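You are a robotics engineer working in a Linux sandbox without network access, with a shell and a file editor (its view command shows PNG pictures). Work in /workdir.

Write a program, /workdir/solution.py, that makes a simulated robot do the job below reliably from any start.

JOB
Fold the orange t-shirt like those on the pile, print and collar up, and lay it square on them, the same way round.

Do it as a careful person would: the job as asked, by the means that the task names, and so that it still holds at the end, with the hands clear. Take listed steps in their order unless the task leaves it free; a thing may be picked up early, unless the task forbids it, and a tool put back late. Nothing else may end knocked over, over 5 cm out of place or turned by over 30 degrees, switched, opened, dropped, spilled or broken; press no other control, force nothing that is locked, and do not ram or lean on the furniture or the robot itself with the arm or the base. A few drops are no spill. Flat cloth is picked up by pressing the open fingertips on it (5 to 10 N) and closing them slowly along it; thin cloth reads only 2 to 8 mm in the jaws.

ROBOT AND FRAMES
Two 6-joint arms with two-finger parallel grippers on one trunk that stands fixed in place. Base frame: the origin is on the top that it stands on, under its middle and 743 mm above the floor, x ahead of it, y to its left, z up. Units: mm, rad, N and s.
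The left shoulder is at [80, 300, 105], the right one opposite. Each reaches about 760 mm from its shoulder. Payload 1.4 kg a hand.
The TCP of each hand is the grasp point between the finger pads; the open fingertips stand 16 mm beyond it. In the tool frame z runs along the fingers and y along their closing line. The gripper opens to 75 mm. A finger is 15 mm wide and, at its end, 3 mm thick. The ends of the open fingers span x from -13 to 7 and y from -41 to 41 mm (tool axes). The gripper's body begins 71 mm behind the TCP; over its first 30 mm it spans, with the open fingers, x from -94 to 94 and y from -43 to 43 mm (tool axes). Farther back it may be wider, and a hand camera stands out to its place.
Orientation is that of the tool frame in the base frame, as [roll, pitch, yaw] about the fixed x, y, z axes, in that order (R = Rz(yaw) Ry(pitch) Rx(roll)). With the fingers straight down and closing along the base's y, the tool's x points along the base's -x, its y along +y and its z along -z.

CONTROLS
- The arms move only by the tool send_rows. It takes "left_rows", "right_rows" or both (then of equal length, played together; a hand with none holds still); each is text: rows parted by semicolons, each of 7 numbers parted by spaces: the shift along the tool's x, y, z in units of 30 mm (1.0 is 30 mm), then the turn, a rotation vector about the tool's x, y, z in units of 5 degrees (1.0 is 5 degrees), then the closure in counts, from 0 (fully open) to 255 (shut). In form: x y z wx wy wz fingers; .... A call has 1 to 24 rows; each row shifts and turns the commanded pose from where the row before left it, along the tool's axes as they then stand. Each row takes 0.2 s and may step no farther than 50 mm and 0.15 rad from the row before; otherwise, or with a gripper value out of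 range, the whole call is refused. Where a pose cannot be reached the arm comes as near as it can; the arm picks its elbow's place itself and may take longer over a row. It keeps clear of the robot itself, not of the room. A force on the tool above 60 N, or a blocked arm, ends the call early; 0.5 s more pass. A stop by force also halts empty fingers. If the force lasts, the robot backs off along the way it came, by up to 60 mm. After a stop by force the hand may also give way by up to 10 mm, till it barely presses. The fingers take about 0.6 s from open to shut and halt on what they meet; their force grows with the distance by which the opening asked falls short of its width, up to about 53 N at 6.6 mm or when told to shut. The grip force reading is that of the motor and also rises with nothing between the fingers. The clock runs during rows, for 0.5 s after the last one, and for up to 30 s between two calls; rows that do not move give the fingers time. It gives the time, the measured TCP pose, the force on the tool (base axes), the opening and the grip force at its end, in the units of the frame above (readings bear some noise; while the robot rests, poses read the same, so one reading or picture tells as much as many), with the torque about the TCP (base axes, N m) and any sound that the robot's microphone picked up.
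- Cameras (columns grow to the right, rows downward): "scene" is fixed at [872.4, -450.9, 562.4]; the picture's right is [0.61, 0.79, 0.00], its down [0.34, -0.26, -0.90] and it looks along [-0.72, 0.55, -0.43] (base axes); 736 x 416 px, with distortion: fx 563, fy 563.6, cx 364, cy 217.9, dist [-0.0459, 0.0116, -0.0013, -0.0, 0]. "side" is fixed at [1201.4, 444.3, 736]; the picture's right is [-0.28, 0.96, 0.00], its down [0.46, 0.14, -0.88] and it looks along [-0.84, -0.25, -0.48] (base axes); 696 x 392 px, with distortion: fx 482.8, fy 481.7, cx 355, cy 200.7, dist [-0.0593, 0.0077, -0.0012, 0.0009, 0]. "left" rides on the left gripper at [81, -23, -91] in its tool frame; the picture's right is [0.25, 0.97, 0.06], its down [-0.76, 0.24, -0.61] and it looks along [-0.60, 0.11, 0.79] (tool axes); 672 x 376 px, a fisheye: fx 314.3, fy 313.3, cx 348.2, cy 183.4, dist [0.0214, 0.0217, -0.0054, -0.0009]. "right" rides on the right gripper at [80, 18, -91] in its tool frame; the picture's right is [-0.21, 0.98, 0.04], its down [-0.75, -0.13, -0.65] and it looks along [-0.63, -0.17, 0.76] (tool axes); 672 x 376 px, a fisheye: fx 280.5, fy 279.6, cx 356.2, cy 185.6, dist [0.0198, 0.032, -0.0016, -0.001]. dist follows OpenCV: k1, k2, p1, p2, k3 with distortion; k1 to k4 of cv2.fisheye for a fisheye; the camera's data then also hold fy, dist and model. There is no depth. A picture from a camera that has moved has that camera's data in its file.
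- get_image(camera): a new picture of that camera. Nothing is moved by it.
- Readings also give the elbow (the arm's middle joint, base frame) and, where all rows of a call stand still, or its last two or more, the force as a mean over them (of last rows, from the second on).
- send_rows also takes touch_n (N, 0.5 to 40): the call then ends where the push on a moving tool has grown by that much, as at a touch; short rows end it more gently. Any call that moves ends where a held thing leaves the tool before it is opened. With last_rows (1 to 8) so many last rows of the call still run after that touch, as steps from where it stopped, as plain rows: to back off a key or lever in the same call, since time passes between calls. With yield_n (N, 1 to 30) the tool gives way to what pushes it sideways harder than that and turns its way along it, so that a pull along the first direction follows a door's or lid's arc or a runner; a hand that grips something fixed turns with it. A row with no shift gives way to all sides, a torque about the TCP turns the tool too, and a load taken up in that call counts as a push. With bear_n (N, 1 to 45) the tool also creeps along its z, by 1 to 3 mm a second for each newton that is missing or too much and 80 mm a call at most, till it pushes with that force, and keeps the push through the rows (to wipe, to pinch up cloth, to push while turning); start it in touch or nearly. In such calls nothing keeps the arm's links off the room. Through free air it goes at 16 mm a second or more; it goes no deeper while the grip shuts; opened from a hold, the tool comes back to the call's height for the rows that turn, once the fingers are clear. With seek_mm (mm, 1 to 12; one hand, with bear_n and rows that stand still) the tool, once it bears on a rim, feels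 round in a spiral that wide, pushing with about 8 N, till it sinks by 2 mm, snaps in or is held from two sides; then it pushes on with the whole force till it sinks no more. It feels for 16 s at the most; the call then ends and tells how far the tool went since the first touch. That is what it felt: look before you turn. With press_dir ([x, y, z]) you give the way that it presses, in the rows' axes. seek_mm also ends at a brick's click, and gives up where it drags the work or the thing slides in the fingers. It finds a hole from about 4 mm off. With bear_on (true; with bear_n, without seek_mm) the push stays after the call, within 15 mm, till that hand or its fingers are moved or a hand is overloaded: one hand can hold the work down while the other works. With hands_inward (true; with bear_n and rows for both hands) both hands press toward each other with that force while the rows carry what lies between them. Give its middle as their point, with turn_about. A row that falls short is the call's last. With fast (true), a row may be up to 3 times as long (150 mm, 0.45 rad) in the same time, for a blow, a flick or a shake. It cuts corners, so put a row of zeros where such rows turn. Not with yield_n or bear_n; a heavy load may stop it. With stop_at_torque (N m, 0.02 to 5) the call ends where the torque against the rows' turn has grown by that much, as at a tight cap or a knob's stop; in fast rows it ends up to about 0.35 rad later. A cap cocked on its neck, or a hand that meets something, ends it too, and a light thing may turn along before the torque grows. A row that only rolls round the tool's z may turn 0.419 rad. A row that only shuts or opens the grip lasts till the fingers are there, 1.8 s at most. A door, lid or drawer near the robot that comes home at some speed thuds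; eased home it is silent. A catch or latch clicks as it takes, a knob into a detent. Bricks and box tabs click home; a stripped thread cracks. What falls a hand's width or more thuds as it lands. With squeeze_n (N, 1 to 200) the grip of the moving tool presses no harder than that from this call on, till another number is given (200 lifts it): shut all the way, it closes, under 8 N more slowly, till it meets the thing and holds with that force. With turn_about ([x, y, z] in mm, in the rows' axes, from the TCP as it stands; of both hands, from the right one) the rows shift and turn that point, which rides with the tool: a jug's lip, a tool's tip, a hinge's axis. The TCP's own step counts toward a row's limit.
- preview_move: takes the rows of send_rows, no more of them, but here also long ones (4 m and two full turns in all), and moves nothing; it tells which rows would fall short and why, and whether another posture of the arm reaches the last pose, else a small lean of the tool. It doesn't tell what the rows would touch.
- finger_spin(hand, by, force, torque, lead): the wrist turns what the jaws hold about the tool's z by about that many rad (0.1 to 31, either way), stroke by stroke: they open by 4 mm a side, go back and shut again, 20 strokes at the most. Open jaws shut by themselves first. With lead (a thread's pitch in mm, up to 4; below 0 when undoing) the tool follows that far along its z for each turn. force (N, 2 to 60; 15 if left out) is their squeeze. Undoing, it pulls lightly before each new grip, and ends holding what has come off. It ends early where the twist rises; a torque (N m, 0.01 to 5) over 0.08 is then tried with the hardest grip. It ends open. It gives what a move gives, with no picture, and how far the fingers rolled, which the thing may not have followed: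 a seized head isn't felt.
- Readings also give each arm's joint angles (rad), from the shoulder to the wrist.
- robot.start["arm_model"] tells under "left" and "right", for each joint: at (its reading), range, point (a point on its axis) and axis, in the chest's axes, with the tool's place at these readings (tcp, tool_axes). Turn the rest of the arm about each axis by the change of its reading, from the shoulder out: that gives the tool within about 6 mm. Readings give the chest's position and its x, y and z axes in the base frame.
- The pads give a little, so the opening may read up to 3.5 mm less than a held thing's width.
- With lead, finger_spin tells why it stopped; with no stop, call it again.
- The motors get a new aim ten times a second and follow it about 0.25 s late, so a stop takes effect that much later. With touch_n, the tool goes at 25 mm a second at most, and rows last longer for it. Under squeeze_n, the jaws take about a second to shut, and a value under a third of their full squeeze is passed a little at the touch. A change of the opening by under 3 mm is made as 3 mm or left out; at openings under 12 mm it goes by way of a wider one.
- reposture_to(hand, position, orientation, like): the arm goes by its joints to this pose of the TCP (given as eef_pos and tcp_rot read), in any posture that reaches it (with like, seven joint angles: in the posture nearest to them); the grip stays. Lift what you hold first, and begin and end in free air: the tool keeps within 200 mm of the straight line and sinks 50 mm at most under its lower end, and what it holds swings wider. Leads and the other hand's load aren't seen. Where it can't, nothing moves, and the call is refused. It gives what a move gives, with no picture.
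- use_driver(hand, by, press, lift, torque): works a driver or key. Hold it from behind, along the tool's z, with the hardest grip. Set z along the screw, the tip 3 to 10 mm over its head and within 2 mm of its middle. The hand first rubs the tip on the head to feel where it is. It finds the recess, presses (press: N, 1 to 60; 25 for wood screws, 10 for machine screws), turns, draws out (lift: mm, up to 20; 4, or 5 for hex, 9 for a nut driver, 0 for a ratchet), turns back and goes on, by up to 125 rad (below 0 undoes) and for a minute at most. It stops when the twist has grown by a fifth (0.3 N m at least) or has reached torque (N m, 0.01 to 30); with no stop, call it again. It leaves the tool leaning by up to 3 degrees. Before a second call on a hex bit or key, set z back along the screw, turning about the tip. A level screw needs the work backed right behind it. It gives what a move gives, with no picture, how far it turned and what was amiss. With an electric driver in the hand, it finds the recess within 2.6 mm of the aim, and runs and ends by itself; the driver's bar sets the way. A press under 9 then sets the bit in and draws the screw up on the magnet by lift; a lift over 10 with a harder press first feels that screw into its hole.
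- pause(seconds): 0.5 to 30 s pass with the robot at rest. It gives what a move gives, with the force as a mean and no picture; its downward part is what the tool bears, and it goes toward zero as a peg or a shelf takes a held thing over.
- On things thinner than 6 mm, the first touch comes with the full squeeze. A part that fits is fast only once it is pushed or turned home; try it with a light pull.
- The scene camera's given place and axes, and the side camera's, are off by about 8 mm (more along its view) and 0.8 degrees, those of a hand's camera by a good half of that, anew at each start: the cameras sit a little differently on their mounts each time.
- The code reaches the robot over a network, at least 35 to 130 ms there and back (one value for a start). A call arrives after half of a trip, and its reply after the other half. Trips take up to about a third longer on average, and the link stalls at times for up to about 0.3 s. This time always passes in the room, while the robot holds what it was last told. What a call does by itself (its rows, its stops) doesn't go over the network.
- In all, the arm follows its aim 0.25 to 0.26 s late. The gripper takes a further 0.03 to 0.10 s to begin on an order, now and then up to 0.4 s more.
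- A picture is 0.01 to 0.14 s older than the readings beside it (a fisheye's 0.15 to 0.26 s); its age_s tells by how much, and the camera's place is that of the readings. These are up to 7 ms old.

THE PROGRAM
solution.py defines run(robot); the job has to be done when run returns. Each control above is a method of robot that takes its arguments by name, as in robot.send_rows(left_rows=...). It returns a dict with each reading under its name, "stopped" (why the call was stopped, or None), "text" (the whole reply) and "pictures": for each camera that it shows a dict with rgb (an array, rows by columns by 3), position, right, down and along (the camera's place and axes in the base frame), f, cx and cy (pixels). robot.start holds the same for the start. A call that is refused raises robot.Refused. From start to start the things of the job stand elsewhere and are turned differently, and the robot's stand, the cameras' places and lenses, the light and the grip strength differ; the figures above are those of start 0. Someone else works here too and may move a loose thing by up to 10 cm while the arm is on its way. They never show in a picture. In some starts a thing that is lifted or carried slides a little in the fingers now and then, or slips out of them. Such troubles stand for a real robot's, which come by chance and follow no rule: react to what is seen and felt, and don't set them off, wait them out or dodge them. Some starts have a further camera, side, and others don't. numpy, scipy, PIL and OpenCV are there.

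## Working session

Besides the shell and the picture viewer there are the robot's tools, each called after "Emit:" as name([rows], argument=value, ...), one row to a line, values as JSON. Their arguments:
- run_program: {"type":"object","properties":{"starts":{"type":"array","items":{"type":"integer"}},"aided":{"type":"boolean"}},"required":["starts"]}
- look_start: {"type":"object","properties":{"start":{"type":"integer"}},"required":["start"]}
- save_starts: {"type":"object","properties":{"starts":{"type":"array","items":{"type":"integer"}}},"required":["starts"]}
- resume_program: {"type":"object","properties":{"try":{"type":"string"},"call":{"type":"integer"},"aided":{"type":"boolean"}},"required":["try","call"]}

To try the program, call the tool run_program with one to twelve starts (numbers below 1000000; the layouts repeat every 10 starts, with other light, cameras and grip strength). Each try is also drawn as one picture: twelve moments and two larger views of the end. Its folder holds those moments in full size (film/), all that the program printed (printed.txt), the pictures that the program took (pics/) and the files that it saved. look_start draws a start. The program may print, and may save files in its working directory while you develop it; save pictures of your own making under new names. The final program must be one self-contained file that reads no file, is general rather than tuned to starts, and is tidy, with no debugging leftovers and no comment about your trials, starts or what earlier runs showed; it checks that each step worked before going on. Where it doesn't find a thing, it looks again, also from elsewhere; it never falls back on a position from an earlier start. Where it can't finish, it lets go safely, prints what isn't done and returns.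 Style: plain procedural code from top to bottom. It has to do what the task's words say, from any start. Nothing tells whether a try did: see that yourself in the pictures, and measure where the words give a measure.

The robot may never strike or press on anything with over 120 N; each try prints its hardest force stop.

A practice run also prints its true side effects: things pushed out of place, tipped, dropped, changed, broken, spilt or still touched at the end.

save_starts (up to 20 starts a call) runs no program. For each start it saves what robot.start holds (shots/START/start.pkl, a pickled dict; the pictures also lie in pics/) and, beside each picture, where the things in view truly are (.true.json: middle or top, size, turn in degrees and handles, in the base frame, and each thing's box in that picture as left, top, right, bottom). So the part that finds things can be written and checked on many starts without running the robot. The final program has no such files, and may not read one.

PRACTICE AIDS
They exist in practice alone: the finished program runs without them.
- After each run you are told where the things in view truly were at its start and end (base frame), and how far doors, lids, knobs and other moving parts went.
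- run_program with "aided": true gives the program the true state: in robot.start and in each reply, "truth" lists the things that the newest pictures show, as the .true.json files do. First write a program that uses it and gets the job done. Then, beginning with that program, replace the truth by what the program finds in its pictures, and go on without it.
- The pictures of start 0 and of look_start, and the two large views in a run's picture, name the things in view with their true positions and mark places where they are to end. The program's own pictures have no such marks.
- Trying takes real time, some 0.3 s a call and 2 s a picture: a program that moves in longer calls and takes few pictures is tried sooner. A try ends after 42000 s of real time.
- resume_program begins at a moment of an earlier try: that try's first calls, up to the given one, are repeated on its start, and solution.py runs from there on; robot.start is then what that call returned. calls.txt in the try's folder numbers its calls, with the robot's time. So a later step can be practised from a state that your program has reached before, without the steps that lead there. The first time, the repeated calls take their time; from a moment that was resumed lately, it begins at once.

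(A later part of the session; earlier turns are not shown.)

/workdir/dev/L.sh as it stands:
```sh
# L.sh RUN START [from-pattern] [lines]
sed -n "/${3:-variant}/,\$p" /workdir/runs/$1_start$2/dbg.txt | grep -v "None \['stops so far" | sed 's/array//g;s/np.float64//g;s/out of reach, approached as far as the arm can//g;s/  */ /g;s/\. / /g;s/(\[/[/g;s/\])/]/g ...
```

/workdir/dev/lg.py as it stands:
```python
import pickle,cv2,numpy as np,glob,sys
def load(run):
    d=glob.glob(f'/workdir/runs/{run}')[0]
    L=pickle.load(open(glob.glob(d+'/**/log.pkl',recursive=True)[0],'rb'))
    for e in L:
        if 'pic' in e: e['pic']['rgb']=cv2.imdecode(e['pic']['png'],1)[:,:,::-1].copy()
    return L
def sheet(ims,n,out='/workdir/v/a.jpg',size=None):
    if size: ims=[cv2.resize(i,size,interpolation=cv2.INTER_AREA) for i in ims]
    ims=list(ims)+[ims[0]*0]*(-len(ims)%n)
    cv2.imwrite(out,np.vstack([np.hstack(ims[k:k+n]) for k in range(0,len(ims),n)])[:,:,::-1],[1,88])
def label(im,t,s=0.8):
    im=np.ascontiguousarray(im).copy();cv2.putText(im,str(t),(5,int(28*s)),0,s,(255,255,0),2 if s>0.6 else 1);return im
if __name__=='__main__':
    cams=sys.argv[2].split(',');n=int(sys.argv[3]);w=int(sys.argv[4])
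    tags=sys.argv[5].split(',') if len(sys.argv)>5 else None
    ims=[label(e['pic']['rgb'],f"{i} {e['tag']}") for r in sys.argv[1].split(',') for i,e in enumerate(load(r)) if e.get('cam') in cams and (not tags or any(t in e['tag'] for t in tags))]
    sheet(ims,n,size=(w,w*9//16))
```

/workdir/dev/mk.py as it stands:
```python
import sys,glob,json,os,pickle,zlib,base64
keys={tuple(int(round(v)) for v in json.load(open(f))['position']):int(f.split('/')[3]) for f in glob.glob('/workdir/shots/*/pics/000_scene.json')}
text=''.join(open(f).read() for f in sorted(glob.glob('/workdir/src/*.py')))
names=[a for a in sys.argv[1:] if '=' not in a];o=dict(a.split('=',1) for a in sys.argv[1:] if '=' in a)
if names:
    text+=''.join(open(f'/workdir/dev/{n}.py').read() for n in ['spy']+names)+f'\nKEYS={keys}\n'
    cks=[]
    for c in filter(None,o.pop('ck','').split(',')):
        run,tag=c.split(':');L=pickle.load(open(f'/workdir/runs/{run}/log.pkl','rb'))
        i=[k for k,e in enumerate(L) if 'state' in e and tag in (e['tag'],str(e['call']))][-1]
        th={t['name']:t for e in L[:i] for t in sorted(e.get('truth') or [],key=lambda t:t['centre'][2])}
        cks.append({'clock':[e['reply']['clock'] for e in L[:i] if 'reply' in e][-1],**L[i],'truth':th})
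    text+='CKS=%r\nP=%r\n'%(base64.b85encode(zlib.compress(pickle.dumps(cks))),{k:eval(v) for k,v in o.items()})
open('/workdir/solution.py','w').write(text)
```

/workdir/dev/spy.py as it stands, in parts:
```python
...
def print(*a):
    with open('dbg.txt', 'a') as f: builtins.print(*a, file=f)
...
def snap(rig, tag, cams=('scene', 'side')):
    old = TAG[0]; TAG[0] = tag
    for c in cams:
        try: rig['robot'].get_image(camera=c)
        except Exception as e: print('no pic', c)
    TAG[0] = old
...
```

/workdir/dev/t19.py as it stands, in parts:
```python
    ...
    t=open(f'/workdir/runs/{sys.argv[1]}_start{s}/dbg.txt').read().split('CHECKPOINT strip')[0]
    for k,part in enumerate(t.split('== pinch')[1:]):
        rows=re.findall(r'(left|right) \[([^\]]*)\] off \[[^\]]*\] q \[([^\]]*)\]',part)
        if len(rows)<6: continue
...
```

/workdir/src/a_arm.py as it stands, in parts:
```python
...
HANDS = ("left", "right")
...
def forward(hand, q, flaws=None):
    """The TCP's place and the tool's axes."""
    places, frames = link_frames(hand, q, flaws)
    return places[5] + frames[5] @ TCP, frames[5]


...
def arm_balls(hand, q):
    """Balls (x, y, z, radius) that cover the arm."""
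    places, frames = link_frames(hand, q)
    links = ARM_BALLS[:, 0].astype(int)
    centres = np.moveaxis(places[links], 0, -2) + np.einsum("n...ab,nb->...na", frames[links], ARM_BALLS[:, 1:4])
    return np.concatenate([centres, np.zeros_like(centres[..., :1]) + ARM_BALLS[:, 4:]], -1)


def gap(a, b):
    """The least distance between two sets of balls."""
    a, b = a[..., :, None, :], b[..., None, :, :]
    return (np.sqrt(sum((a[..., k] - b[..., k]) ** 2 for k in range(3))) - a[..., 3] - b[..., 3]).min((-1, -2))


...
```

View /workdir/v/a.jpg

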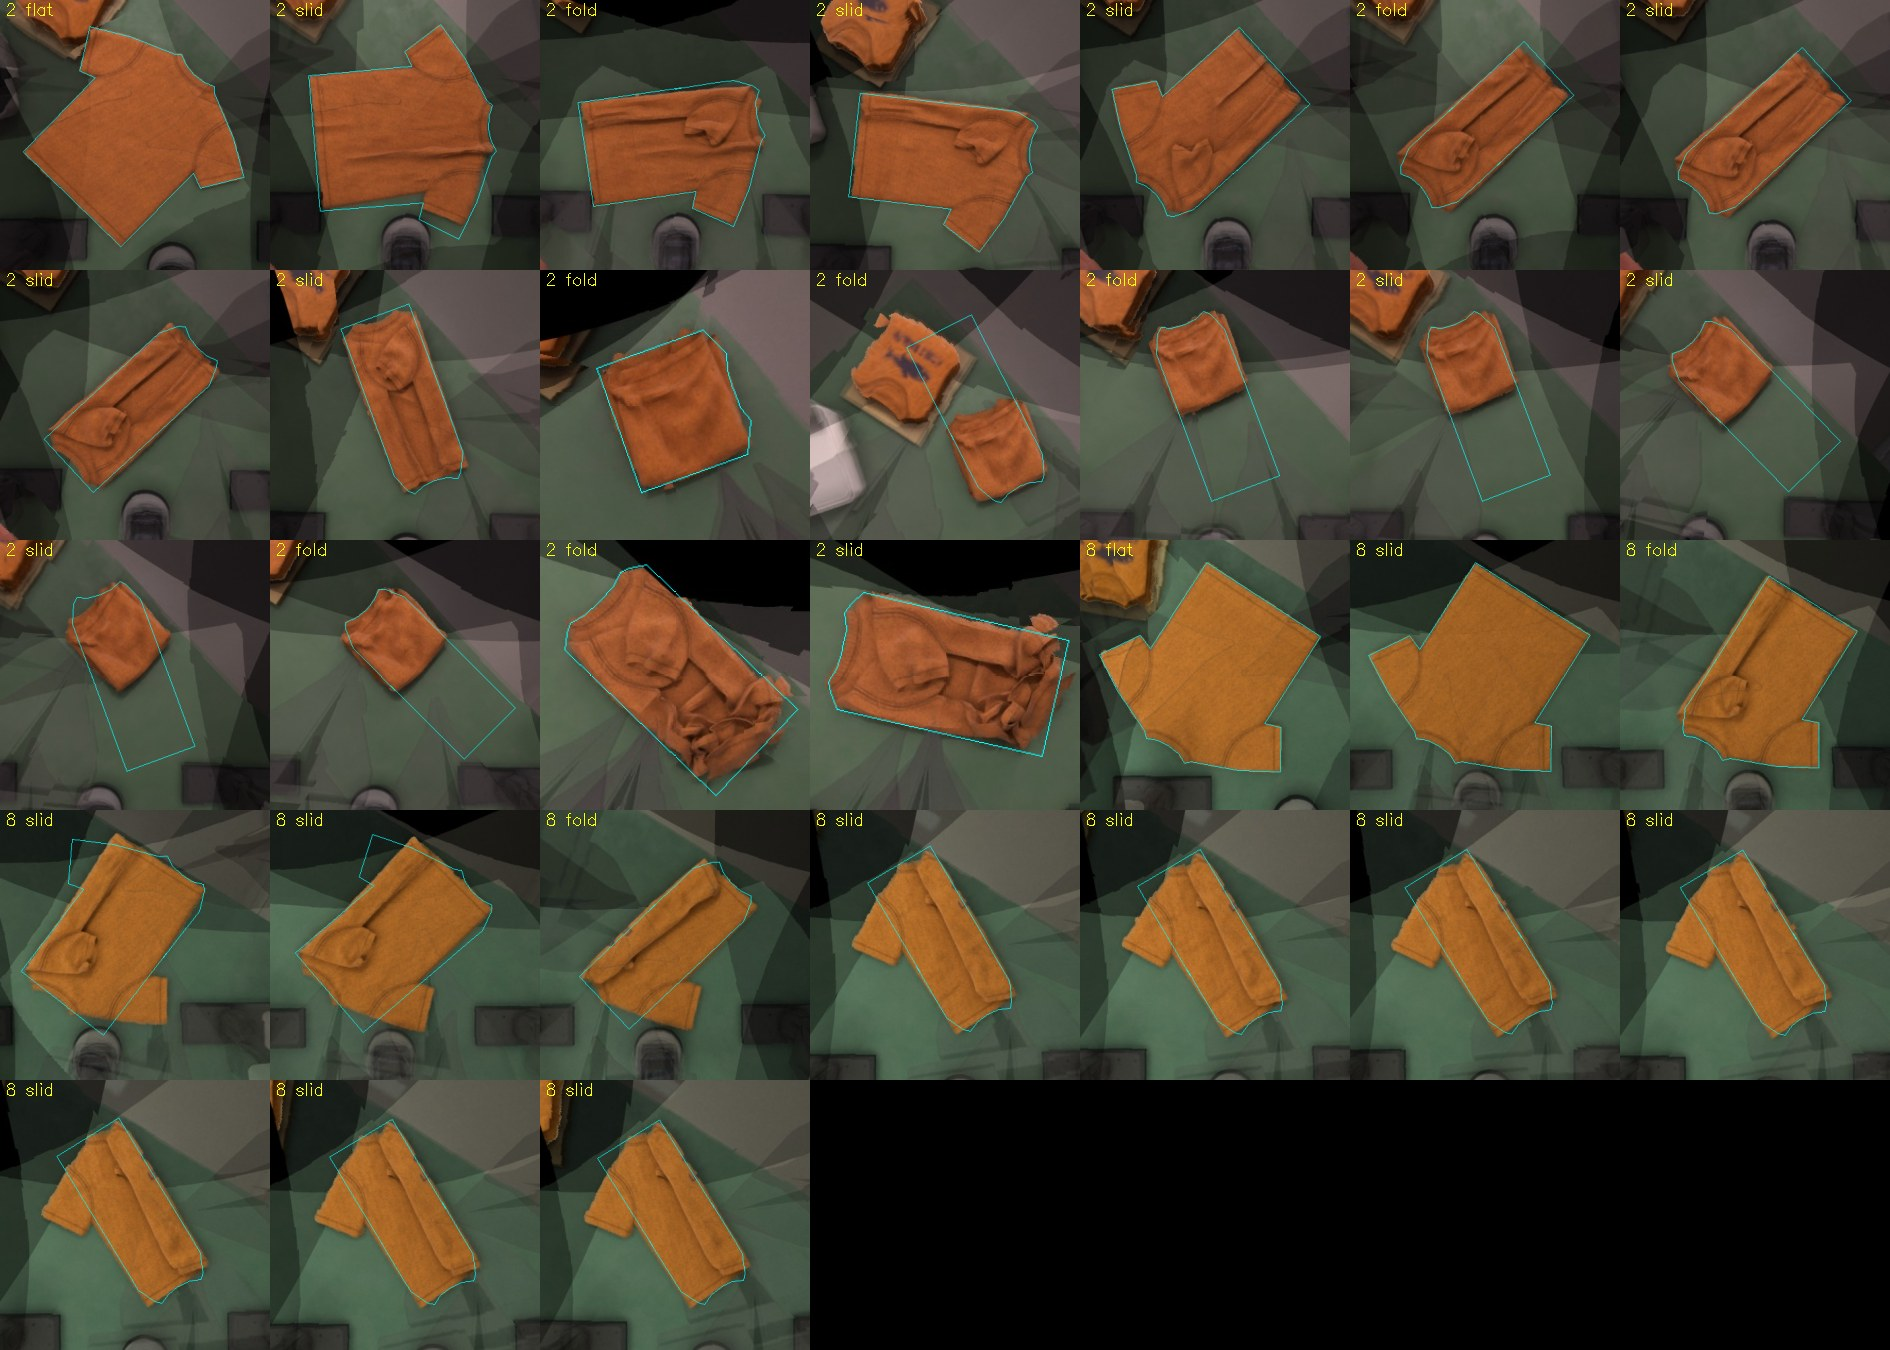

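```bash
cd /workdir/dev && W=200 bash L.sh 020 8 'fold seen' 16; W=200 bash L.sh 020 2 'CHECKPOINT strip' 18; grep -h NOTE ../runs/020_*/dbg.txt | cut -c1-150 | head -30; cat ../src/a_arm.py
```

```text
== fold seen call 122 clock 146.7 real 289
 (275,-8) 147 scale 1.0 covered 0.98
 edges [[-87, -87, -87, -89, -91], [151, 151, 151, 227, 157]]
best place 1.6 (275,171) -132 s
choose 12.6 limit 1.1 None
choose 0.0 limit 4.0 [(0.0)], {'right': ([137., -39.], [0.38, 0.92, 0 ], [ 0., 0., -1.]), 'left': ([385., -23.], [ 0.71, -0.71, 0 ], [ 0., 0., -1.])})
NOTE 124 send_rows None ["right hand : row 17 (row 17: the arm would meet the robot's body; short by 4.0 mm and 0.122 rad)"]
slide None
== slid seen call 152 clock 186.9 real 326
 (242,-71) -37 scale 1.0 covered 0.9
 edges [[-41, -169, -81, -75, -67], [145, 151, 159, 165, 173]]
best place 1.0 (242,-31) -47 sc
choose 2.2 limit -0.5 None
choose 0.0 limit 4.0 [(0.0)], {'right': ([ 329., -139.], [-1., 0., 0.], [ 0., 0., -1.]), 'left': ([155., -4.], [1., 0., 0.], [ 0., 0., -1.])})
slide None
== slid seen call 171 clock 215.1 real 404
CHECKPOINT strip 189
best place 5.5 (246,47) -57 sca
choose 13.2 limit 5.8 None
choose 4.1 limit 4.0 None
choose 1.9 limit 4.0 [(1.9)], {'right': ([145., 70.], [0.38, 0.92, 0 ], [ 0., 0., -1.]), 'left': ([349., -15.], [0.92, 0.38, 0 ], [ 0.08, -0.18, -0.98])})
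NOTE 193 send_rows None ['left hand : row 1 (row 1: the arm would meet the other arm; short by 17.0 mm and 0.017 rad)', 'right hand : row 1 (row 1: the arm would meet the other arm; short by 7.0 mm an
NOTE 196 send_rows stopped in row 4 (left hand): the arm was blocked (arm near the other arm); the commanded pose is now the measured one ['left hand : row 4 (row 4: the arm would meet the other arm; 
slide None
== slid seen call 214 clock 283.6 real 658
 (247,27) 132 scale 1.0 covered 0.96
 edges [[-81, -81, -87, -87, -89], [75, 83, 87, 89, 87]]
best place 4.6 (287,87) -47 sca
choose 13.1 limit 5.9 None
choose 0.5 limit 4.0 [(0.5)], {'right': ([145., 70.], [0.38, 0.92, 0 ], [ 0., 0., -1.]), 'left': ([349., -15.], [ 0.71, -0.71, 0 ], [-0.28, -0.28, -0.92])})
NOTE 218 send_rows None ['left hand : row 1 (row 1: the arm would meet the other arm; short by 33.0 mm and 0.07 rad)', 'right hand : row 1 (row 1: the arm would meet the other arm; short by 28.0 mm an
NOTE 221 send_rows None ['left hand : row 4 (row 4: the arm would meet the other arm; short by 19.0 mm and 0.052 rad)', 'right hand : row 4 (row 4: the arm would meet the other arm; short by 11.0 mm a
slide None
== slid seen call 251 clock 333.4 real 711
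NOTE 149 send_rows None ['left hand out of reach, approached as far as the arm can: row 16 (row 16: the arm would meet the other arm; short by 15.0 mm
NOTE 151 send_rows None ['left hand out of reach, approached as far as the arm can: row 5 (row 5: the arm would meet the other arm; short by 13.0 mm a
NOTE 217 send_rows stopped in row 2 (left hand): the arm was blocked (arm near the other arm); the commanded pose is now the measured one ['left hand 
NOTE 220 send_rows None ['stops so far: 1']
NOTE 223 send_rows None ['stops so far: 1']
NOTE 226 send_rows None ['stops so far: 1']
NOTE 229 send_rows None ['stops so far: 1']
NOTE 233 send_rows None ['stops so far: 1']
NOTE 234 send_rows None ['stops so far: 1']
NOTE 235 send_rows None ['stops so far: 1']
NOTE 236 send_rows None ['stops so far: 1']
NOTE 237 send_rows None ['stops so far: 1']
NOTE 240 send_rows None ['stops so far: 1']
NOTE 241 send_rows None ['stops so far: 1']
NOTE 242 send_rows None ['stops so far: 1']
NOTE 245 send_rows None ['stops so far: 1']
NOTE 248 send_rows None ['stops so far: 1']
NOTE 254 send_rows None ['stops so far: 1']
NOTE 255 send_rows None ['stops so far: 1']
NOTE 256 send_rows None ['stops so far: 1']
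NOTE 257 send_rows None ['stops so far: 1']
NOTE 258 send_rows None ['stops so far: 1']
NOTE 259 send_rows None ['stops so far: 1']
NOTE 263 send_rows None ['stops so far: 1']
NOTE 264 send_rows None ['stops so far: 1']
NOTE 265 send_rows None ['stops so far: 1']
NOTE 269 send_rows None ['stops so far: 1']
NOTE 270 send_rows None ['stops so far: 1']
NOTE 271 send_rows None ['stops so far: 1']
NOTE 274 send_rows None ['stops so far: 1']
"""Folds the t-shirt that lies on the table and lays it on the pile of folded ones.

Lengths are in mm and angles in rad, in the base frame. The dict `rig` carries the robot and all that is known so far.
"""
import itertools
import re

import cv2
import numpy as np
from scipy import ndimage
from scipy.optimize import least_squares
from scipy.spatial import ConvexHull
from scipy.spatial.transform import Rotation

HANDS = ("left", "right")
OTHER = {"left": "right", "right": "left"}
UP = np.array([0.0, 0.0, 1.0])

# The arms: each joint's place in the link before it, its axis, and the range that is used.
BASE = {"left": np.array([60.0, 300.0]), "right": np.array([60.0, -300.0])}
LINKS = np.array([[0, 0, 104.9], [20, 0, 0], [0, 0, 264], [-60.07, 0, 244.94], [0, 0, 74.1], [0, 0, 0]], float)
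AXES = np.eye(3)[[2, 1, 1, 1, 0, 2]]
TCP = np.array([44.0, 0.0, 166.2])
TIP = np.array([-2.0, 0.0, 16.0])
Q_LOW = np.array([-2.3, -0.25, 0.45, -1.45, -1.35, -2.0])
Q_HIGH = np.array([2.3, 1.9, 2.85, 1.49, 1.35, 2.0])
STIFFNESS = np.array([80.0, 80.0, 80.0, 10.0, 10.0, 10.0]) * 1000
LINK_WEIGHTS = np.array([12.0, 9.0, 15.0])


class Unfinished(Exception):
    """The job cannot go on; the message tells why."""


# ---------------------------------------------------------------- geometry and kinematics

def unit(v):
    return np.asarray(v, float) / (np.linalg.norm(v) + 1e-12)


def heading(angle):
    return np.array([np.cos(angle), np.sin(angle)])


def left_of(v):
    return np.array([-v[1], v[0]])


def angle_of(v):
    return np.arctan2(v[1], v[0])


def wrap(angle):
    return (angle + np.pi) % (2 * np.pi) - np.pi


def turn(rotvec):
    rotvec = np.asarray(rotvec, float)
    if rotvec.ndim == 1:
        return cv2.Rodrigues(rotvec)[0]
    return Rotation.from_rotvec(rotvec.reshape(-1, 3)).as_matrix().reshape(*rotvec.shape, 3)


def turn_of(R):
    return Rotation.from_matrix(R).as_rotvec()


def link_frames(hand, q, flaws=None):
    """Places and axes of the six links. flaws: a shift and a tilt for each joint, and the give of three under load."""
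    if flaws is not None:
        q = q + np.r_[0, flaws[36:39] * gravity_load(hand, q), 0, 0]
    p, R = np.zeros_like(q[..., :3]) + [*BASE[hand], 0.0], np.eye(3)
    places, frames = [], []
    for j in range(6):
        p = p + R @ (LINKS[j] if flaws is None else LINKS[j] + flaws[6 * j:6 * j + 3])
        if flaws is not None:
            R = R @ turn(flaws[6 * j + 3:6 * j + 6])
        R = R @ turn(AXES[j] * q[..., j, None])
        places.append(p)
        frames.append(R)
    return np.array(places), np.array(frames)


def gravity_load(hand, q):
    """The rough torque (N m) of the arm's own weight on shoulder, elbow and wrist."""
    places, frames = link_frames(hand, q)
    out = np.r_[places[1:4], [places[4] + 30 * frames[5][:, 2]]] @ frames[0][:, 0]
    middles = np.array([(out[0] + out[1]) / 2, (out[1] + out[2]) / 2, out[3]])
    return np.array([LINK_WEIGHTS[j:] @ (middles[j:] - out[j]) for j in range(3)]) / 1000


def forward(hand, q, flaws=None):
    """The TCP's place and the tool's axes."""
    places, frames = link_frames(hand, q, flaws)
    return places[5] + frames[5] @ TCP, frames[5]


def inverse(hand, tip, R):
    """Joint angles of the flawless arm for places of the fingertips and tool axes. Out of reach, they leave their ranges."""
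    x, y, z = np.moveaxis(tip - R @ (TCP + TIP) - [*BASE[hand], LINKS[0, 2]], -1, 0)
    bearing = np.arctan2(y, x)
    local = turn(-UP * bearing[..., None]) @ R
    pitch = np.arctan2(local[..., 0, 2], local[..., 2, 2]) % (2 * np.pi)
    upper, fore = LINKS[2, 2], np.hypot(LINKS[3, 0], LINKS[3, 2])
    a, b = np.hypot(x, y) - LINKS[1, 0] - LINKS[4, 2] * np.sin(pitch), z - LINKS[4, 2] * np.cos(pitch)
    span = np.clip(np.hypot(a, b), 136.0, 513.3)
    bend = np.arccos((span ** 2 - upper ** 2 - fore ** 2) / (2 * upper * fore))
    shoulder = np.arctan2(a, b) - np.arctan2(fore * np.sin(bend), upper + fore * np.cos(bend))
    elbow = bend - np.arctan2(LINKS[3, 0], LINKS[3, 2])
    return np.stack([bearing, shoulder, elbow + (span - np.hypot(a, b)) / 120, pitch - shoulder - elbow,
                     -np.arcsin(np.clip(local[..., 1, 2], -1, 1)), np.arctan2(local[..., 1, 0], local[..., 1, 1])], -1)


def overreach(q, margin=0.0):
    """By how much the joints leave their ranges."""
    return np.linalg.norm(q - np.clip(q, Q_LOW + margin, Q_HIGH - margin), axis=-1)


def nearest_possible(hand, q):
    """Joint angles within their ranges that put the fingertips about where these do."""
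    p, R = forward(hand, q)
    for _ in range(5):
        q = inverse(hand, p + R @ TIP, forward(hand, np.clip(q, Q_LOW, Q_HIGH))[1])
    return np.clip(q, Q_LOW, Q_HIGH)


def tip_pose(rig, hand, q):
    """Where the fingertips and the tool's axes truly are at these motor angles."""
    p, R = forward(hand, q, rig["flaws"][hand])
    return p + R @ TIP, R


def joints_for(rig, hand, tip, R, guess=None, level=0.0):
    """Motor angles that truly put the fingertips there, with the tool as near to R as the arm allows.

    level weighs how strictly the slope of the closing line is kept.
    """
    q = np.clip(inverse(hand, tip, R) if guess is None else guess, Q_LOW, Q_HIGH)
    for _ in range(25):
        places, frames = link_frames(hand, q, rig["flaws"][hand])
        here, axes = places[5] + frames[5] @ (TCP + TIP), np.einsum("jab,jb->ja", frames, AXES)
        miss = np.r_[tip - here, 15 * turn_of(R @ frames[5].T), level * (R[2, 1] - frames[5][2, 1])]
        slopes = np.c_[np.cross(axes, here - places), 15 * axes, level * np.cross(axes, frames[5][:, 1])[:, 2]].T
        step, free = np.zeros(6), np.ones(6, bool)
        while free.any():
            part = slopes[:, free]
            step[free] = np.linalg.solve(part.T @ part + 30 * np.eye(free.sum()), part.T @ (miss - slopes[:, ~free] @ step[~free]))
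            beyond = np.maximum(Q_LOW - q - step, q + step - Q_HIGH) * free
            if beyond.max() <= 1e-9:
                break
            j = beyond.argmax()
            step[j], free[j] = np.clip(q[j] + step[j], Q_LOW[j], Q_HIGH[j]) - q[j], False
        q = q + step * min(1.0, 0.3 / (np.abs(step).max() + 1e-12))
        if np.abs(step).max() < 1e-3:
            break
    return q


# Balls that cover an arm, from its foot to the fingertips: link, place in it, radius.
ARM_BALLS = np.array([[link, x, side * y, z, radius] for link, x, y, z, radius in (
    (0, 0, 0, -60, 45), (1, 0, 0, 0, 45), (1, 0, 0, 60, 42), (1, 0, 0, 120, 41), (1, -5, 0, 200, 50), (1, -5, 0, 264, 57),
    (2, -55, 0, 15, 70), (2, -60, 0, 80, 45), (2, -60, 0, 135, 37), (2, -58, 0, 195, 38),
    (2, -60, 0, 242, 48), (3, -5, 0, 18, 47), (3, -66, 0, 54, 32), (3, -70, 0, 85, 29), (3, -82, 19, 78, 14), (4, 0, 0, 0, 35),
    (5, 0, 0, 50, 38), (5, 133, 18, 57, 13), (5, -42, 39, 106, 13), (5, 37, 48, 108, 13), (5, -5, 32, 112, 21),
    (5, 25, 32, 145, 11), (5, 43, 29, 175, 8)) for side in ((1, -1) if y else (1,))], float)
UPPER_ARM, FROM_ELBOW, FROM_WRIST, WRIST_AND_PALM, HAND = slice(0, 4), slice(6, None), slice(10, None), slice(10, -4), slice(17, None)
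MAST_BALLS = np.array([[0, 0, 28, 54]] + [[-0.2 * z, 0, z, 26 + 0.03 * z] for z in range(70, 700, 45)], float)
STAND_BALLS = np.r_[MAST_BALLS, [[60, y, 15, 45] for y in (-365, -235, 235, 365)]]


def arm_balls(hand, q):
    """Balls (x, y, z, radius) that cover the arm."""
    places, frames = link_frames(hand, q)
    links = ARM_BALLS[:, 0].astype(int)
    centres = np.moveaxis(places[links], 0, -2) + np.einsum("n...ab,nb->...na", frames[links], ARM_BALLS[:, 1:4])
    return np.concatenate([centres, np.zeros_like(centres[..., :1]) + ARM_BALLS[:, 4:]], -1)


def gap(a, b):
    """The least distance between two sets of balls."""
    a, b = a[..., :, None, :], b[..., None, :, :]
    return (np.sqrt(sum((a[..., k] - b[..., k]) ** 2 for k in range(3))) - a[..., 3] - b[..., 3]).min((-1, -2))


def own_gap(balls):
    """The least gap of an arm to the robot's stand, and of its hand to its own upper arm."""
    return np.minimum(gap(balls[..., FROM_ELBOW, :], STAND_BALLS), gap(balls[..., HAND, :], balls[..., UPPER_ARM, :]))


def clearance(joints):
    """The least gap between any parts of the robot."""
    balls = [arm_balls(hand, q) for hand, q in joints.items()]
    return min(gap(*balls), *map(own_gap, balls))


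def read_joints(reply, hand):
    angles = reply[hand + "_joint angles"]
    sign = -1.0 if hand == "left" else 1.0
    return np.array([sign * angles[0], angles[1], angles[3], angles[4], sign * (angles[5] - np.pi / 2), sign * angles[6]])


def read_pose(reply, hand):
    return np.array(reply[hand + "_eef_pos"], float), Rotation.from_euler("xyz", reply[hand + "_tcp_rot"]).as_matrix()
```

```bash
cd /workdir/dev && grep NOTE ../runs/020_*/dbg.txt | grep -v "None \['stops so far" | sed 's/..\/runs\/020_//;s/.dbg.txt:NOTE//;s/out of reach, approached as far as the arm can//g;s/the arm would meet//g;s/send_rows//' | cut -c1-130; python - <<'E'
import re,glob,numpy as np
from off import *
rows=[]
for f in sorted(glob.glob('../runs/020_*/dbg.txt')):
    L=open(f).read().split('\n');half=False
    for i,l in enumerate(L):
        if 'CHECKPOINT strip' in l: half=True
        if l.startswith('== pinch'):
            for m in L[i+1:i+3]:
                if ' off ' not in m: continue
                h=m.split()[0];v=[np.array(x.replace(',',' ').split(),float) for x in re.findall(r'\[([^\]]*)\]',m)];w=float(m.split()[-1])
                R=forward(h,v[2])[1];rows.append((half,round(np.arcsin(R[2,0]),1),v[0][2],w))
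import collections
for half in (0,1):
    d=collections.defaultdict(list)
    for r in rows:
        if r[0]==half:d[round(r[1]/2,1)*2].append('%.0f:%.1f'%r[2:])
    for k in sorted(d):print(half,k,' '.join(d[k]))
E
```

```text
start11 149  None ['left hand : row 16 (row 16:  the other arm; short by 15.0 mm and 0.122 rad)']
start11 151  None ['left hand : row 5 (row 5:  the other arm; short by 13.0 mm and 0.035 rad)']
start11 217  stopped in row 2 (left hand): the arm was blocked (arm near the other arm); the commanded pose is now the measured on
start12 108  None ["left hand : row 6 (row 6:  the robot's body; short by 22.0 mm and 0.035 rad)"]
start12 110  None ["left hand : row 1 (row 1:  the robot's body; short by 23.0 mm and 0.105 rad)"]
start12 199  None ["right hand : row 2 (row 2:  the robot's body; short by 36.0 mm and 0.0 rad)"]
start14 285  stopped in row 1 (left hand): the arm was blocked (arm near the other arm); the commanded pose is now the measured on
start14 289  None ['right hand : row 1 (row 1:  the other arm; short by 24.0 mm and 0.017 rad)', 'stops so far: 1']
start14 290  None ['right hand : row 1 (row 1:  the other arm; short by 42.0 mm and 0.035 rad)', 'stops so far: 1']
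start18 175  None ['left hand : row 1 (row 1:  the other arm; short by 24.0 mm and 0.035 rad)', 'right hand : row 1 (row 1:  the o
start2 149  None ['left hand : row 1 (row 1:  the other arm; short by 12.0 mm and 0.017 rad)', 'right hand : row 1 (row 1:  the ot
start2 193  None ['left hand : row 1 (row 1:  the other arm; short by 17.0 mm and 0.017 rad)', 'right hand : row 1 (row 1:  the ot
start2 196  stopped in row 4 (left hand): the arm was blocked (arm near the other arm); the commanded pose is now the measured one
start2 218  None ['left hand : row 1 (row 1:  the other arm; short by 33.0 mm and 0.07 rad)', 'right hand : row 1 (row 1:  the oth
start2 221  None ['left hand : row 4 (row 4:  the other arm; short by 19.0 mm and 0.052 rad)', 'right hand : row 4 (row 4:  the ot
start2 367  None ['left hand : row 2 (row 2:  the other arm; short by 6.0 mm and 0.0 rad)', 'stops so far: 1']
start2 369  None ['left hand : row 3 (row 3:  the other arm; short by 15.0 mm and 0.0 rad)', 'stops so far: 1']
start2 430  None ['left hand : row 7 (row 7:  the other arm; short by 54.0 mm and 0.244 rad)', 'right hand : row 7 (row 7:  the ot
start2 502  None ["left hand : row 2 (row 2:  the robot's body; short by 20.0 mm and 0.0 rad)", 'stops so far: 1']
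start24 269  None ['right hand : row 9 (row 9:  the other arm; short by 14.0 mm and 0.0 rad)']
start24 273  None ['right hand : row 1 (row 1:  the other arm; short by 25.0 mm and 0.017 rad)']
start24 274  None ['right hand : row 1 (row 1:  the other arm; short by 44.0 mm and 0.017 rad)']
start24 276  None ['right hand : row 1 (row 1:  the other arm; short by 75.0 mm and 0.14 rad)']
start24 278  None ['right hand : row 1 (row 1:  the other arm; short by 74.0 mm and 0.14 rad)']
start28 123  None ["right hand : row 17 (row 17:  the robot's body; short by 4.0 mm and 0.122 rad)"]
start28 203  stopped in row 1 (left hand): the arm was blocked (arm near the other arm); the commanded pose is now the measured on
start4 267  None ['left hand : row 1 (row 1:  the other arm; short by 24.0 mm and 0.0 rad)', 'right hand : row 1 (row 1:  the othe
start4 270  None ['left hand : row 2 (row 2:  the other arm; short by 5.0 mm and 0.0 rad)']
start8 124  None ["right hand : row 17 (row 17:  the robot's body; short by 4.0 mm and 0.122 rad)"]
0 -0.8 98:41.6 -0:1.9 -2:1.8
0 -0.6 -1:2.1 -0:3.0
0 -0.4 -3:2.2 2:2.2 6:1.9 -10:4.2 -2:2.2 -0:1.6 0:2.8 2:2.1 2:2.4
0 -0.2 -4:3.5 -4:2.9 -5:2.9 -10:2.1 -7:2.3 2:3.0 -12:1.8 -5:2.4 -6:3.2 -2:1.8 -1:4.8 -8:2.4 -8:2.5 -4:4.3
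0 -0.0 -8:2.2 -6:2.2 112:42.1 -5:2.2 -10:2.7 -12:2.3 -1:3.1 -6:2.1 -10:3.0 -1:2.2 -1:2.2 -1:3.1 -6:2.5 -6:2.2 1:4.3
0 0.2 -4:2.2 -4:3.5 -7:2.0 -0:2.4 -6:1.9
0 0.4 -7:2.6 -8:2.0
1 -0.8 1:0.0 2:2.4 2:2.8 11:0.8 2:0.3 1:0.0
1 -0.6 -2:0.0 1:4.0 -2:0.0 1:3.4 -1:0.0 1:3.8 -2:0.0 0:5.1 3:4.7 0:1.8 -4:4.2 7:2.0 6:1.6
1 -0.4 -6:2.5 6:2.4 5:5.7 2:3.0 -6:1.8 7:3.5 -1:1.6 8:4.8 -1:0.0 -1:0.0
1 -0.2 -7:1.8 -7:1.6
1 -0.0 -13:1.0 -10:1.8
1 0.4 -9:4.2 3:2.4 -2:1.8
1 0.6 -1:4.5 3:0.2 3:2.6 2:2.8 -8:0.0 -7:0.0
```

```bash
cd /workdir/runs && ls 020_start2; sed -n '190,197p' 020_start2/calls.txt | cut -c1-220; grep -E '^NOTE (149|193|196|218|221) ' 020_start2/dbg.txt | cut -c1-600; grep -B3 -A2 -E '^NOTE (175|203|217|108|149) .*(meet|blocked)' 020_start{18,28,11,12}/dbg.txt | sed 's/array//g;s/np.float64//g;s/  */ /g;s/020_start//;s/.dbg.txt//' | cut -c1-210
```

```text
calls.txt
dbg.txt
film
film.png
log.pkl
pics
printed.txt
solution.py
190 253.3 s preview_move
191 255.3 s send_rows
192 258.3 s send_rows
193 259.0 s send_rows
194 259.8 s reposture_to
195 260.6 s reposture_to
196 261.9 s send_rows
197 262.7 s reposture_to
NOTE 149 send_rows None ['left hand out of reach, approached as far as the arm can: row 1 (row 1: the arm would meet the other arm; short by 12.0 mm and 0.017 rad)', 'right hand out of reach, approached as far as the arm can: row 1 (row 1: the arm would meet the other arm; short by 13.0 mm and 0.017 rad)']
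NOTE 193 send_rows None ['left hand out of reach, approached as far as the arm can: row 1 (row 1: the arm would meet the other arm; short by 17.0 mm and 0.017 rad)', 'right hand out of reach, approached as far as the arm can: row 1 (row 1: the arm would meet the other arm; short by 7.0 mm and 0.0 rad)', 'the right forearm leant on something, up to 6 N']
NOTE 196 send_rows stopped in row 4 (left hand): the arm was blocked (arm near the other arm); the commanded pose is now the measured one ['left hand out of reach, approached as far as the arm can: row 4 (row 4: the arm would meet the other arm; short by 21.0 mm and 0.052 rad)', 'right hand out of reach, approached as far as the arm can: row 4 (row 4: the arm would meet the other arm; short by 21.0 mm and 0.052 rad)', 'stops so far: 1', 'stopped in row 4 (left hand): the arm was blocked (arm near the other arm); the commanded pose is now the measured one']
NOTE 218 send_rows None ['left hand out of reach, approached as far as the arm can: row 1 (row 1: the arm would meet the other arm; short by 33.0 mm and 0.07 rad)', 'right hand out of reach, approached as far as the arm can: row 1 (row 1: the arm would meet the other arm; short by 28.0 mm and 0.0 rad)', 'stops so far: 1']
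NOTE 221 send_rows None ['left hand out of reach, approached as far as the arm can: row 4 (row 4: the arm would meet the other arm; short by 19.0 mm and 0.052 rad)', 'right hand out of reach, approached as far as the arm can: row 4 (row 4: the arm would meet the other arm; short by 11.0 mm and 0.035 rad)', 'stops so far: 1']
18-best place 3.6 (345,152) 160 sc
18-choose 15.7 limit 3.9 None
18-choose 0.1 limit 4.0 ([(0.1)], {'right': (([258., 66.]), ([-0.38, 0.92, 0. ]), ([-0.18, -0.08, -0.98])), 'left': (([314., 280.]), ([-0.71, 0.71, 0. ]), ([ 0.14, 0.14, -0.98]))})
18:NOTE 175 send_rows None ['left hand out of reach, approached as far as the arm can: row 1 (row 1: the arm would meet the other arm; short by 24.0 mm and 0.035 rad)', 'right hand out of reach, approached as f
18-slide None
18-== slid seen call 189 clock 257.7 real 665
--
28-best place 4.1 (348,132) 159 sc
28-choose 14.6 limit 4.4 None
28-choose 0.1 limit 4.0 ([(0.1)], {'right': (([259., 46.]), ([-0.38, 0.92, 0. ]), ([-0.18, -0.08, -0.98])), 'left': (([318., 258.]), ([-0.38, 0.92, 0. ]), ([ 0.18, 0.08, -0.98]))})
28:NOTE 203 send_rows stopped in row 1 (left hand): the arm was blocked (arm near the other arm); the commanded pose is now the measured one ['left hand out of reach, approached as far as the arm can: row 1 (ro
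28-slide None
28-NOTE 205 send_rows None ['stops so far: 1']
--
11- edges [[-151, -151, -151, -227, -155], [79, 87, 89, 91, 89]]
11-best place 0.9 (255,0) 84 scale
11-choose 1.3 limit 2.0 ([(1.3)], {'right': (([ 502., -156.]), ([-0.25, 0.97, 0. ]), ([ 0.69, 0.18, -0.7 ])), 'left': (([ 239., -148.]), ([ 0.25, -0.97, 0. ]), ([ 0., 0., -1.]))})
11:NOTE 149 send_rows None ['left hand out of reach, approached as far as the arm can: row 16 (row 16: the arm would meet the other arm; short by 15.0 mm and 0.122 rad)']
11-== pinch False call 149 clock 215.9 real 488
11- right [ 576. -175.8 98.2] off [-0.6 0.1 2.6] q [ 0.23 0.42 1.54 0.36 -0.01 0.04] F [0.3, 0.2, 0.0] w 41.6
--
11-best place 2.9 (341,-83) -161 s
11-choose 21.4 limit 3.2 None
11-choose 0.0 limit 4.0 ([(0.0)], {'left': (([312., 95.]), ([0.92, 0.38, 0. ]), ([ 0., 0., -1.])), 'right': (([ 210., -102.]), ([0.71, 0.71, 0. ]), ([ 0.14, -0.14, -0.98]))})
11:NOTE 217 send_rows stopped in row 2 (left hand): the arm was blocked (arm near the other arm); the commanded pose is now the measured one ['left hand out of reach, approached as far as the arm can: row 1 (ro
11-slide None
11-NOTE 220 send_rows None ['stops so far: 1']
--
12-== lead True call 105 clock 132.8 real 268
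12- right [231.7 -74.6 10.2] off [ 0.6 -1.1 -0.2] q [ 1.51 0. 2.66 -0.02 0.84 -0.76] F [-0.4, -0.9, 0.1] w 1.9
12- left [264.3 182.2 11. ] off [-1. 0.3 0.6] q [-1.22 -0.15 2.79 0.13 -0.91 0.39] F [-0.3, -1.7, -0.2] w 2.7
12:NOTE 108 send_rows None ["left hand out of reach, approached as far as the arm can: row 6 (row 6: the arm would meet the robot's body; short by 22.0 mm and 0.035 rad)"]
12-NOTE 110 send_rows None ["left hand out of reach, approached as far as the arm can: row 1 (row 1: the arm would meet the robot's body; short by 23.0 mm and 0.105 rad)"]
12-== fold seen call 125 clock 153.8 real 303
```

```bash
cd /workdir/dev && cat > p1.py <<'E'

def main(rig):
    r = rig['robot']
    balls = [arm_balls(h, rig['joints'][h]) for h in HANDS]
    a, b = balls; d = np.linalg.norm(a[:, None, :3] - b[None, :, :3], axis=2) - a[:, None, 3] - b[None, :, 3]
    print(rig['joints'], gap(*balls), np.unravel_index(d.argmin(), d.shape))
    for rows in ('0 0 0 0 0 0 0', '0 0 -1 0 0 0 0;0 0 -1 0 0 0 0'):
        print(r.preview_move(left_rows=rows, right_rows=rows)['text'])
        print(r.preview_move(left_rows=rows)['text'])
    snap(rig, 'x', ['scene', 'side', 'left', 'right'])
E
python mk.py w p1; sed -n '168,177p' ../runs/020_start18/calls.txt
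```

```text
168 229.5 s preview_move
169 231.9 s send_rows
170 232.7 s send_rows
171 234.8 s send_rows
172 240.3 s send_rows
173 241.1 s send_rows
174 242.7 s send_rows
175 243.5 s send_rows
176 244.3 s reposture_to
177 245.2 s reposture_to
```

Emit:
resume_program(try="020_start18", call=174, aided=true)

```text
start 18: the program ran to its end; ended at 244 s after 8 calls; force stops 0; side effects: none; picture: runs/045_start18/film.png
truly, at the start (base frame, mm): orange club t-shirt middle [321.0, 184.0, -6.0], its own corners (two of the hem, then the upper outer ends) [[575.0, 197.0, -6.0], [409.0, -55.0, -6.0], [109.0, 47.0, -5.0], [363.0, 432.0, -5.0]], the middle of its top edge [170.0, 283.0, -6.0], 100% lying open; folded club t-shirt middle [587.0, 413.0, 33.0]; folded club t-shirt middle [583.0, 410.0, 14.0]; shirt board middle [583.0, 411.0, -2.0], turned 81.0 degrees; shirt basket middle [332.0, 605.0, 25.0], turned 64.0 degrees
truly, at the end (base frame, mm): orange club t-shirt middle [340.0, 155.0, -2.0], its own corners (two of the hem, then the upper outer ends) [[531.0, 120.0, 6.0], [511.0, 71.0, 7.0], [259.0, 200.0, 23.0], [254.0, 167.0, 4.0]], the middle of its top edge [177.0, 221.0, -6.0], 56% lying open; folded club t-shirt middle [587.0, 413.0, 33.0]; folded club t-shirt middle [583.0, 410.0, 14.0]; shirt board middle [583.0, 411.0, -2.0], turned 81.0 degrees
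```

```bash
cd /workdir/dev && cat ../runs/045_start18/dbg.txt | cut -c1-400; python crop.py 045:18 x 4 450 scene,side,left,right 380
```

```text
{'left': array([-0.36,  0.6 ,  1.14,  1.23,  0.02,  0.18]), 'right': array([ 1.02,  0.75,  0.92,  1.42, -0.22,  1.92])} 8.110495553452807 (np.int64(4), np.int64(18))
every row is in reach
every row is in reach
left hand would fall short: row 2 (row 2: the arm would meet the other arm; short by 20.0 mm and 0.0 rad; another posture of the arm reaches the last pose)
right hand would fall short: row 1, 2 (row 1: joint 4 at its end (1 is at the shoulder); short by 5.0 mm and 0.0 rad; no clear posture reaches the last pose from here; it does with the tool turned by [0.209, 0.175, 0.0] rad about the base axes)
every row is in reach
```

View /workdir/v/a.jpg

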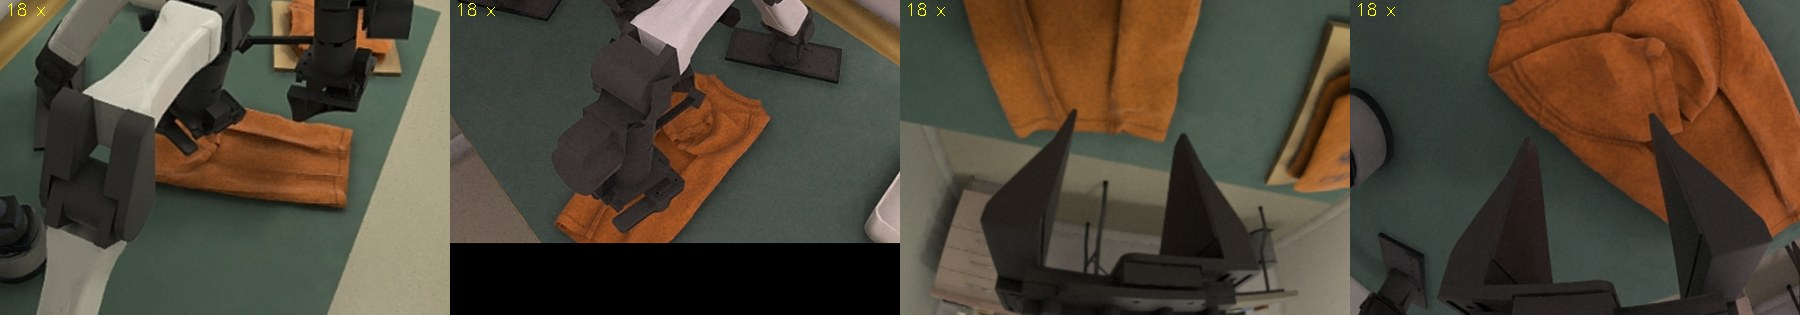

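```bash
cd /workdir/dev && grep ' off ' ../runs/044_start18/dbg.txt | cut -c1-150; python - <<'E'
from lg import *
L=[e for e in load('044_start18') if 'pic' in e and e['tag'] in('scooped','x lift','x down')]
ims=[label(cv2.resize(e['pic']['rgb'][:,150:526],(470,470)),e['tag']) for e in L if e['cam']=='left']
e=[e for e in L if e['cam']=='side'][0];ims.append(cv2.resize(e['pic']['rgb'][60:300,180:420],(470,470),interpolation=cv2.INTER_CUBIC))
sheet(ims,4)
E
```

```text
    left [ 222.9 -187.4   20.4] off [ 2.5 -2.1  2.3] q [-1.16  0.54  2.39 -1.01  0.52  1.76] F [-0.1, 0.0, 0.0] w 6.8
    left [ 223.7 -182.3  190.4] off [ 3.3  3.  -8.9] q [-1.17  0.09  1.88  0.23  0.46  1.87] F [-0.4, -0.4, -1.7] w 6.8
    left [681.3 399.8 195.9] off [ 0.4 -5.4 -3.4] q [0.17 0.54 1.28 0.34 0.28 1.74] F [-3.6, 0.2, -1.3] w 6.5
    left [636.6 410.4 140.2] off [ 1.6 -1.3 -5.8] q [0.21 0.4  1.7  0.06 0.3  1.76] F [1.9, 1.0, 0.0] w 6.5
    left [571.8 420.7  68. ] off [ 3.5 -0.4  5.5] q [ 0.28  0.34  2.25 -0.55  0.39  1.77] F [0.8, 0.6, 1.4] w 6.5
    left [475.3 434.9 152.6] off [-1.3  0.7 -5.9] q [ 0.38 -0.07  2.05  0.42  0.38  1.95] F [-1.2, -0.4, -1.3] w 49.7
```

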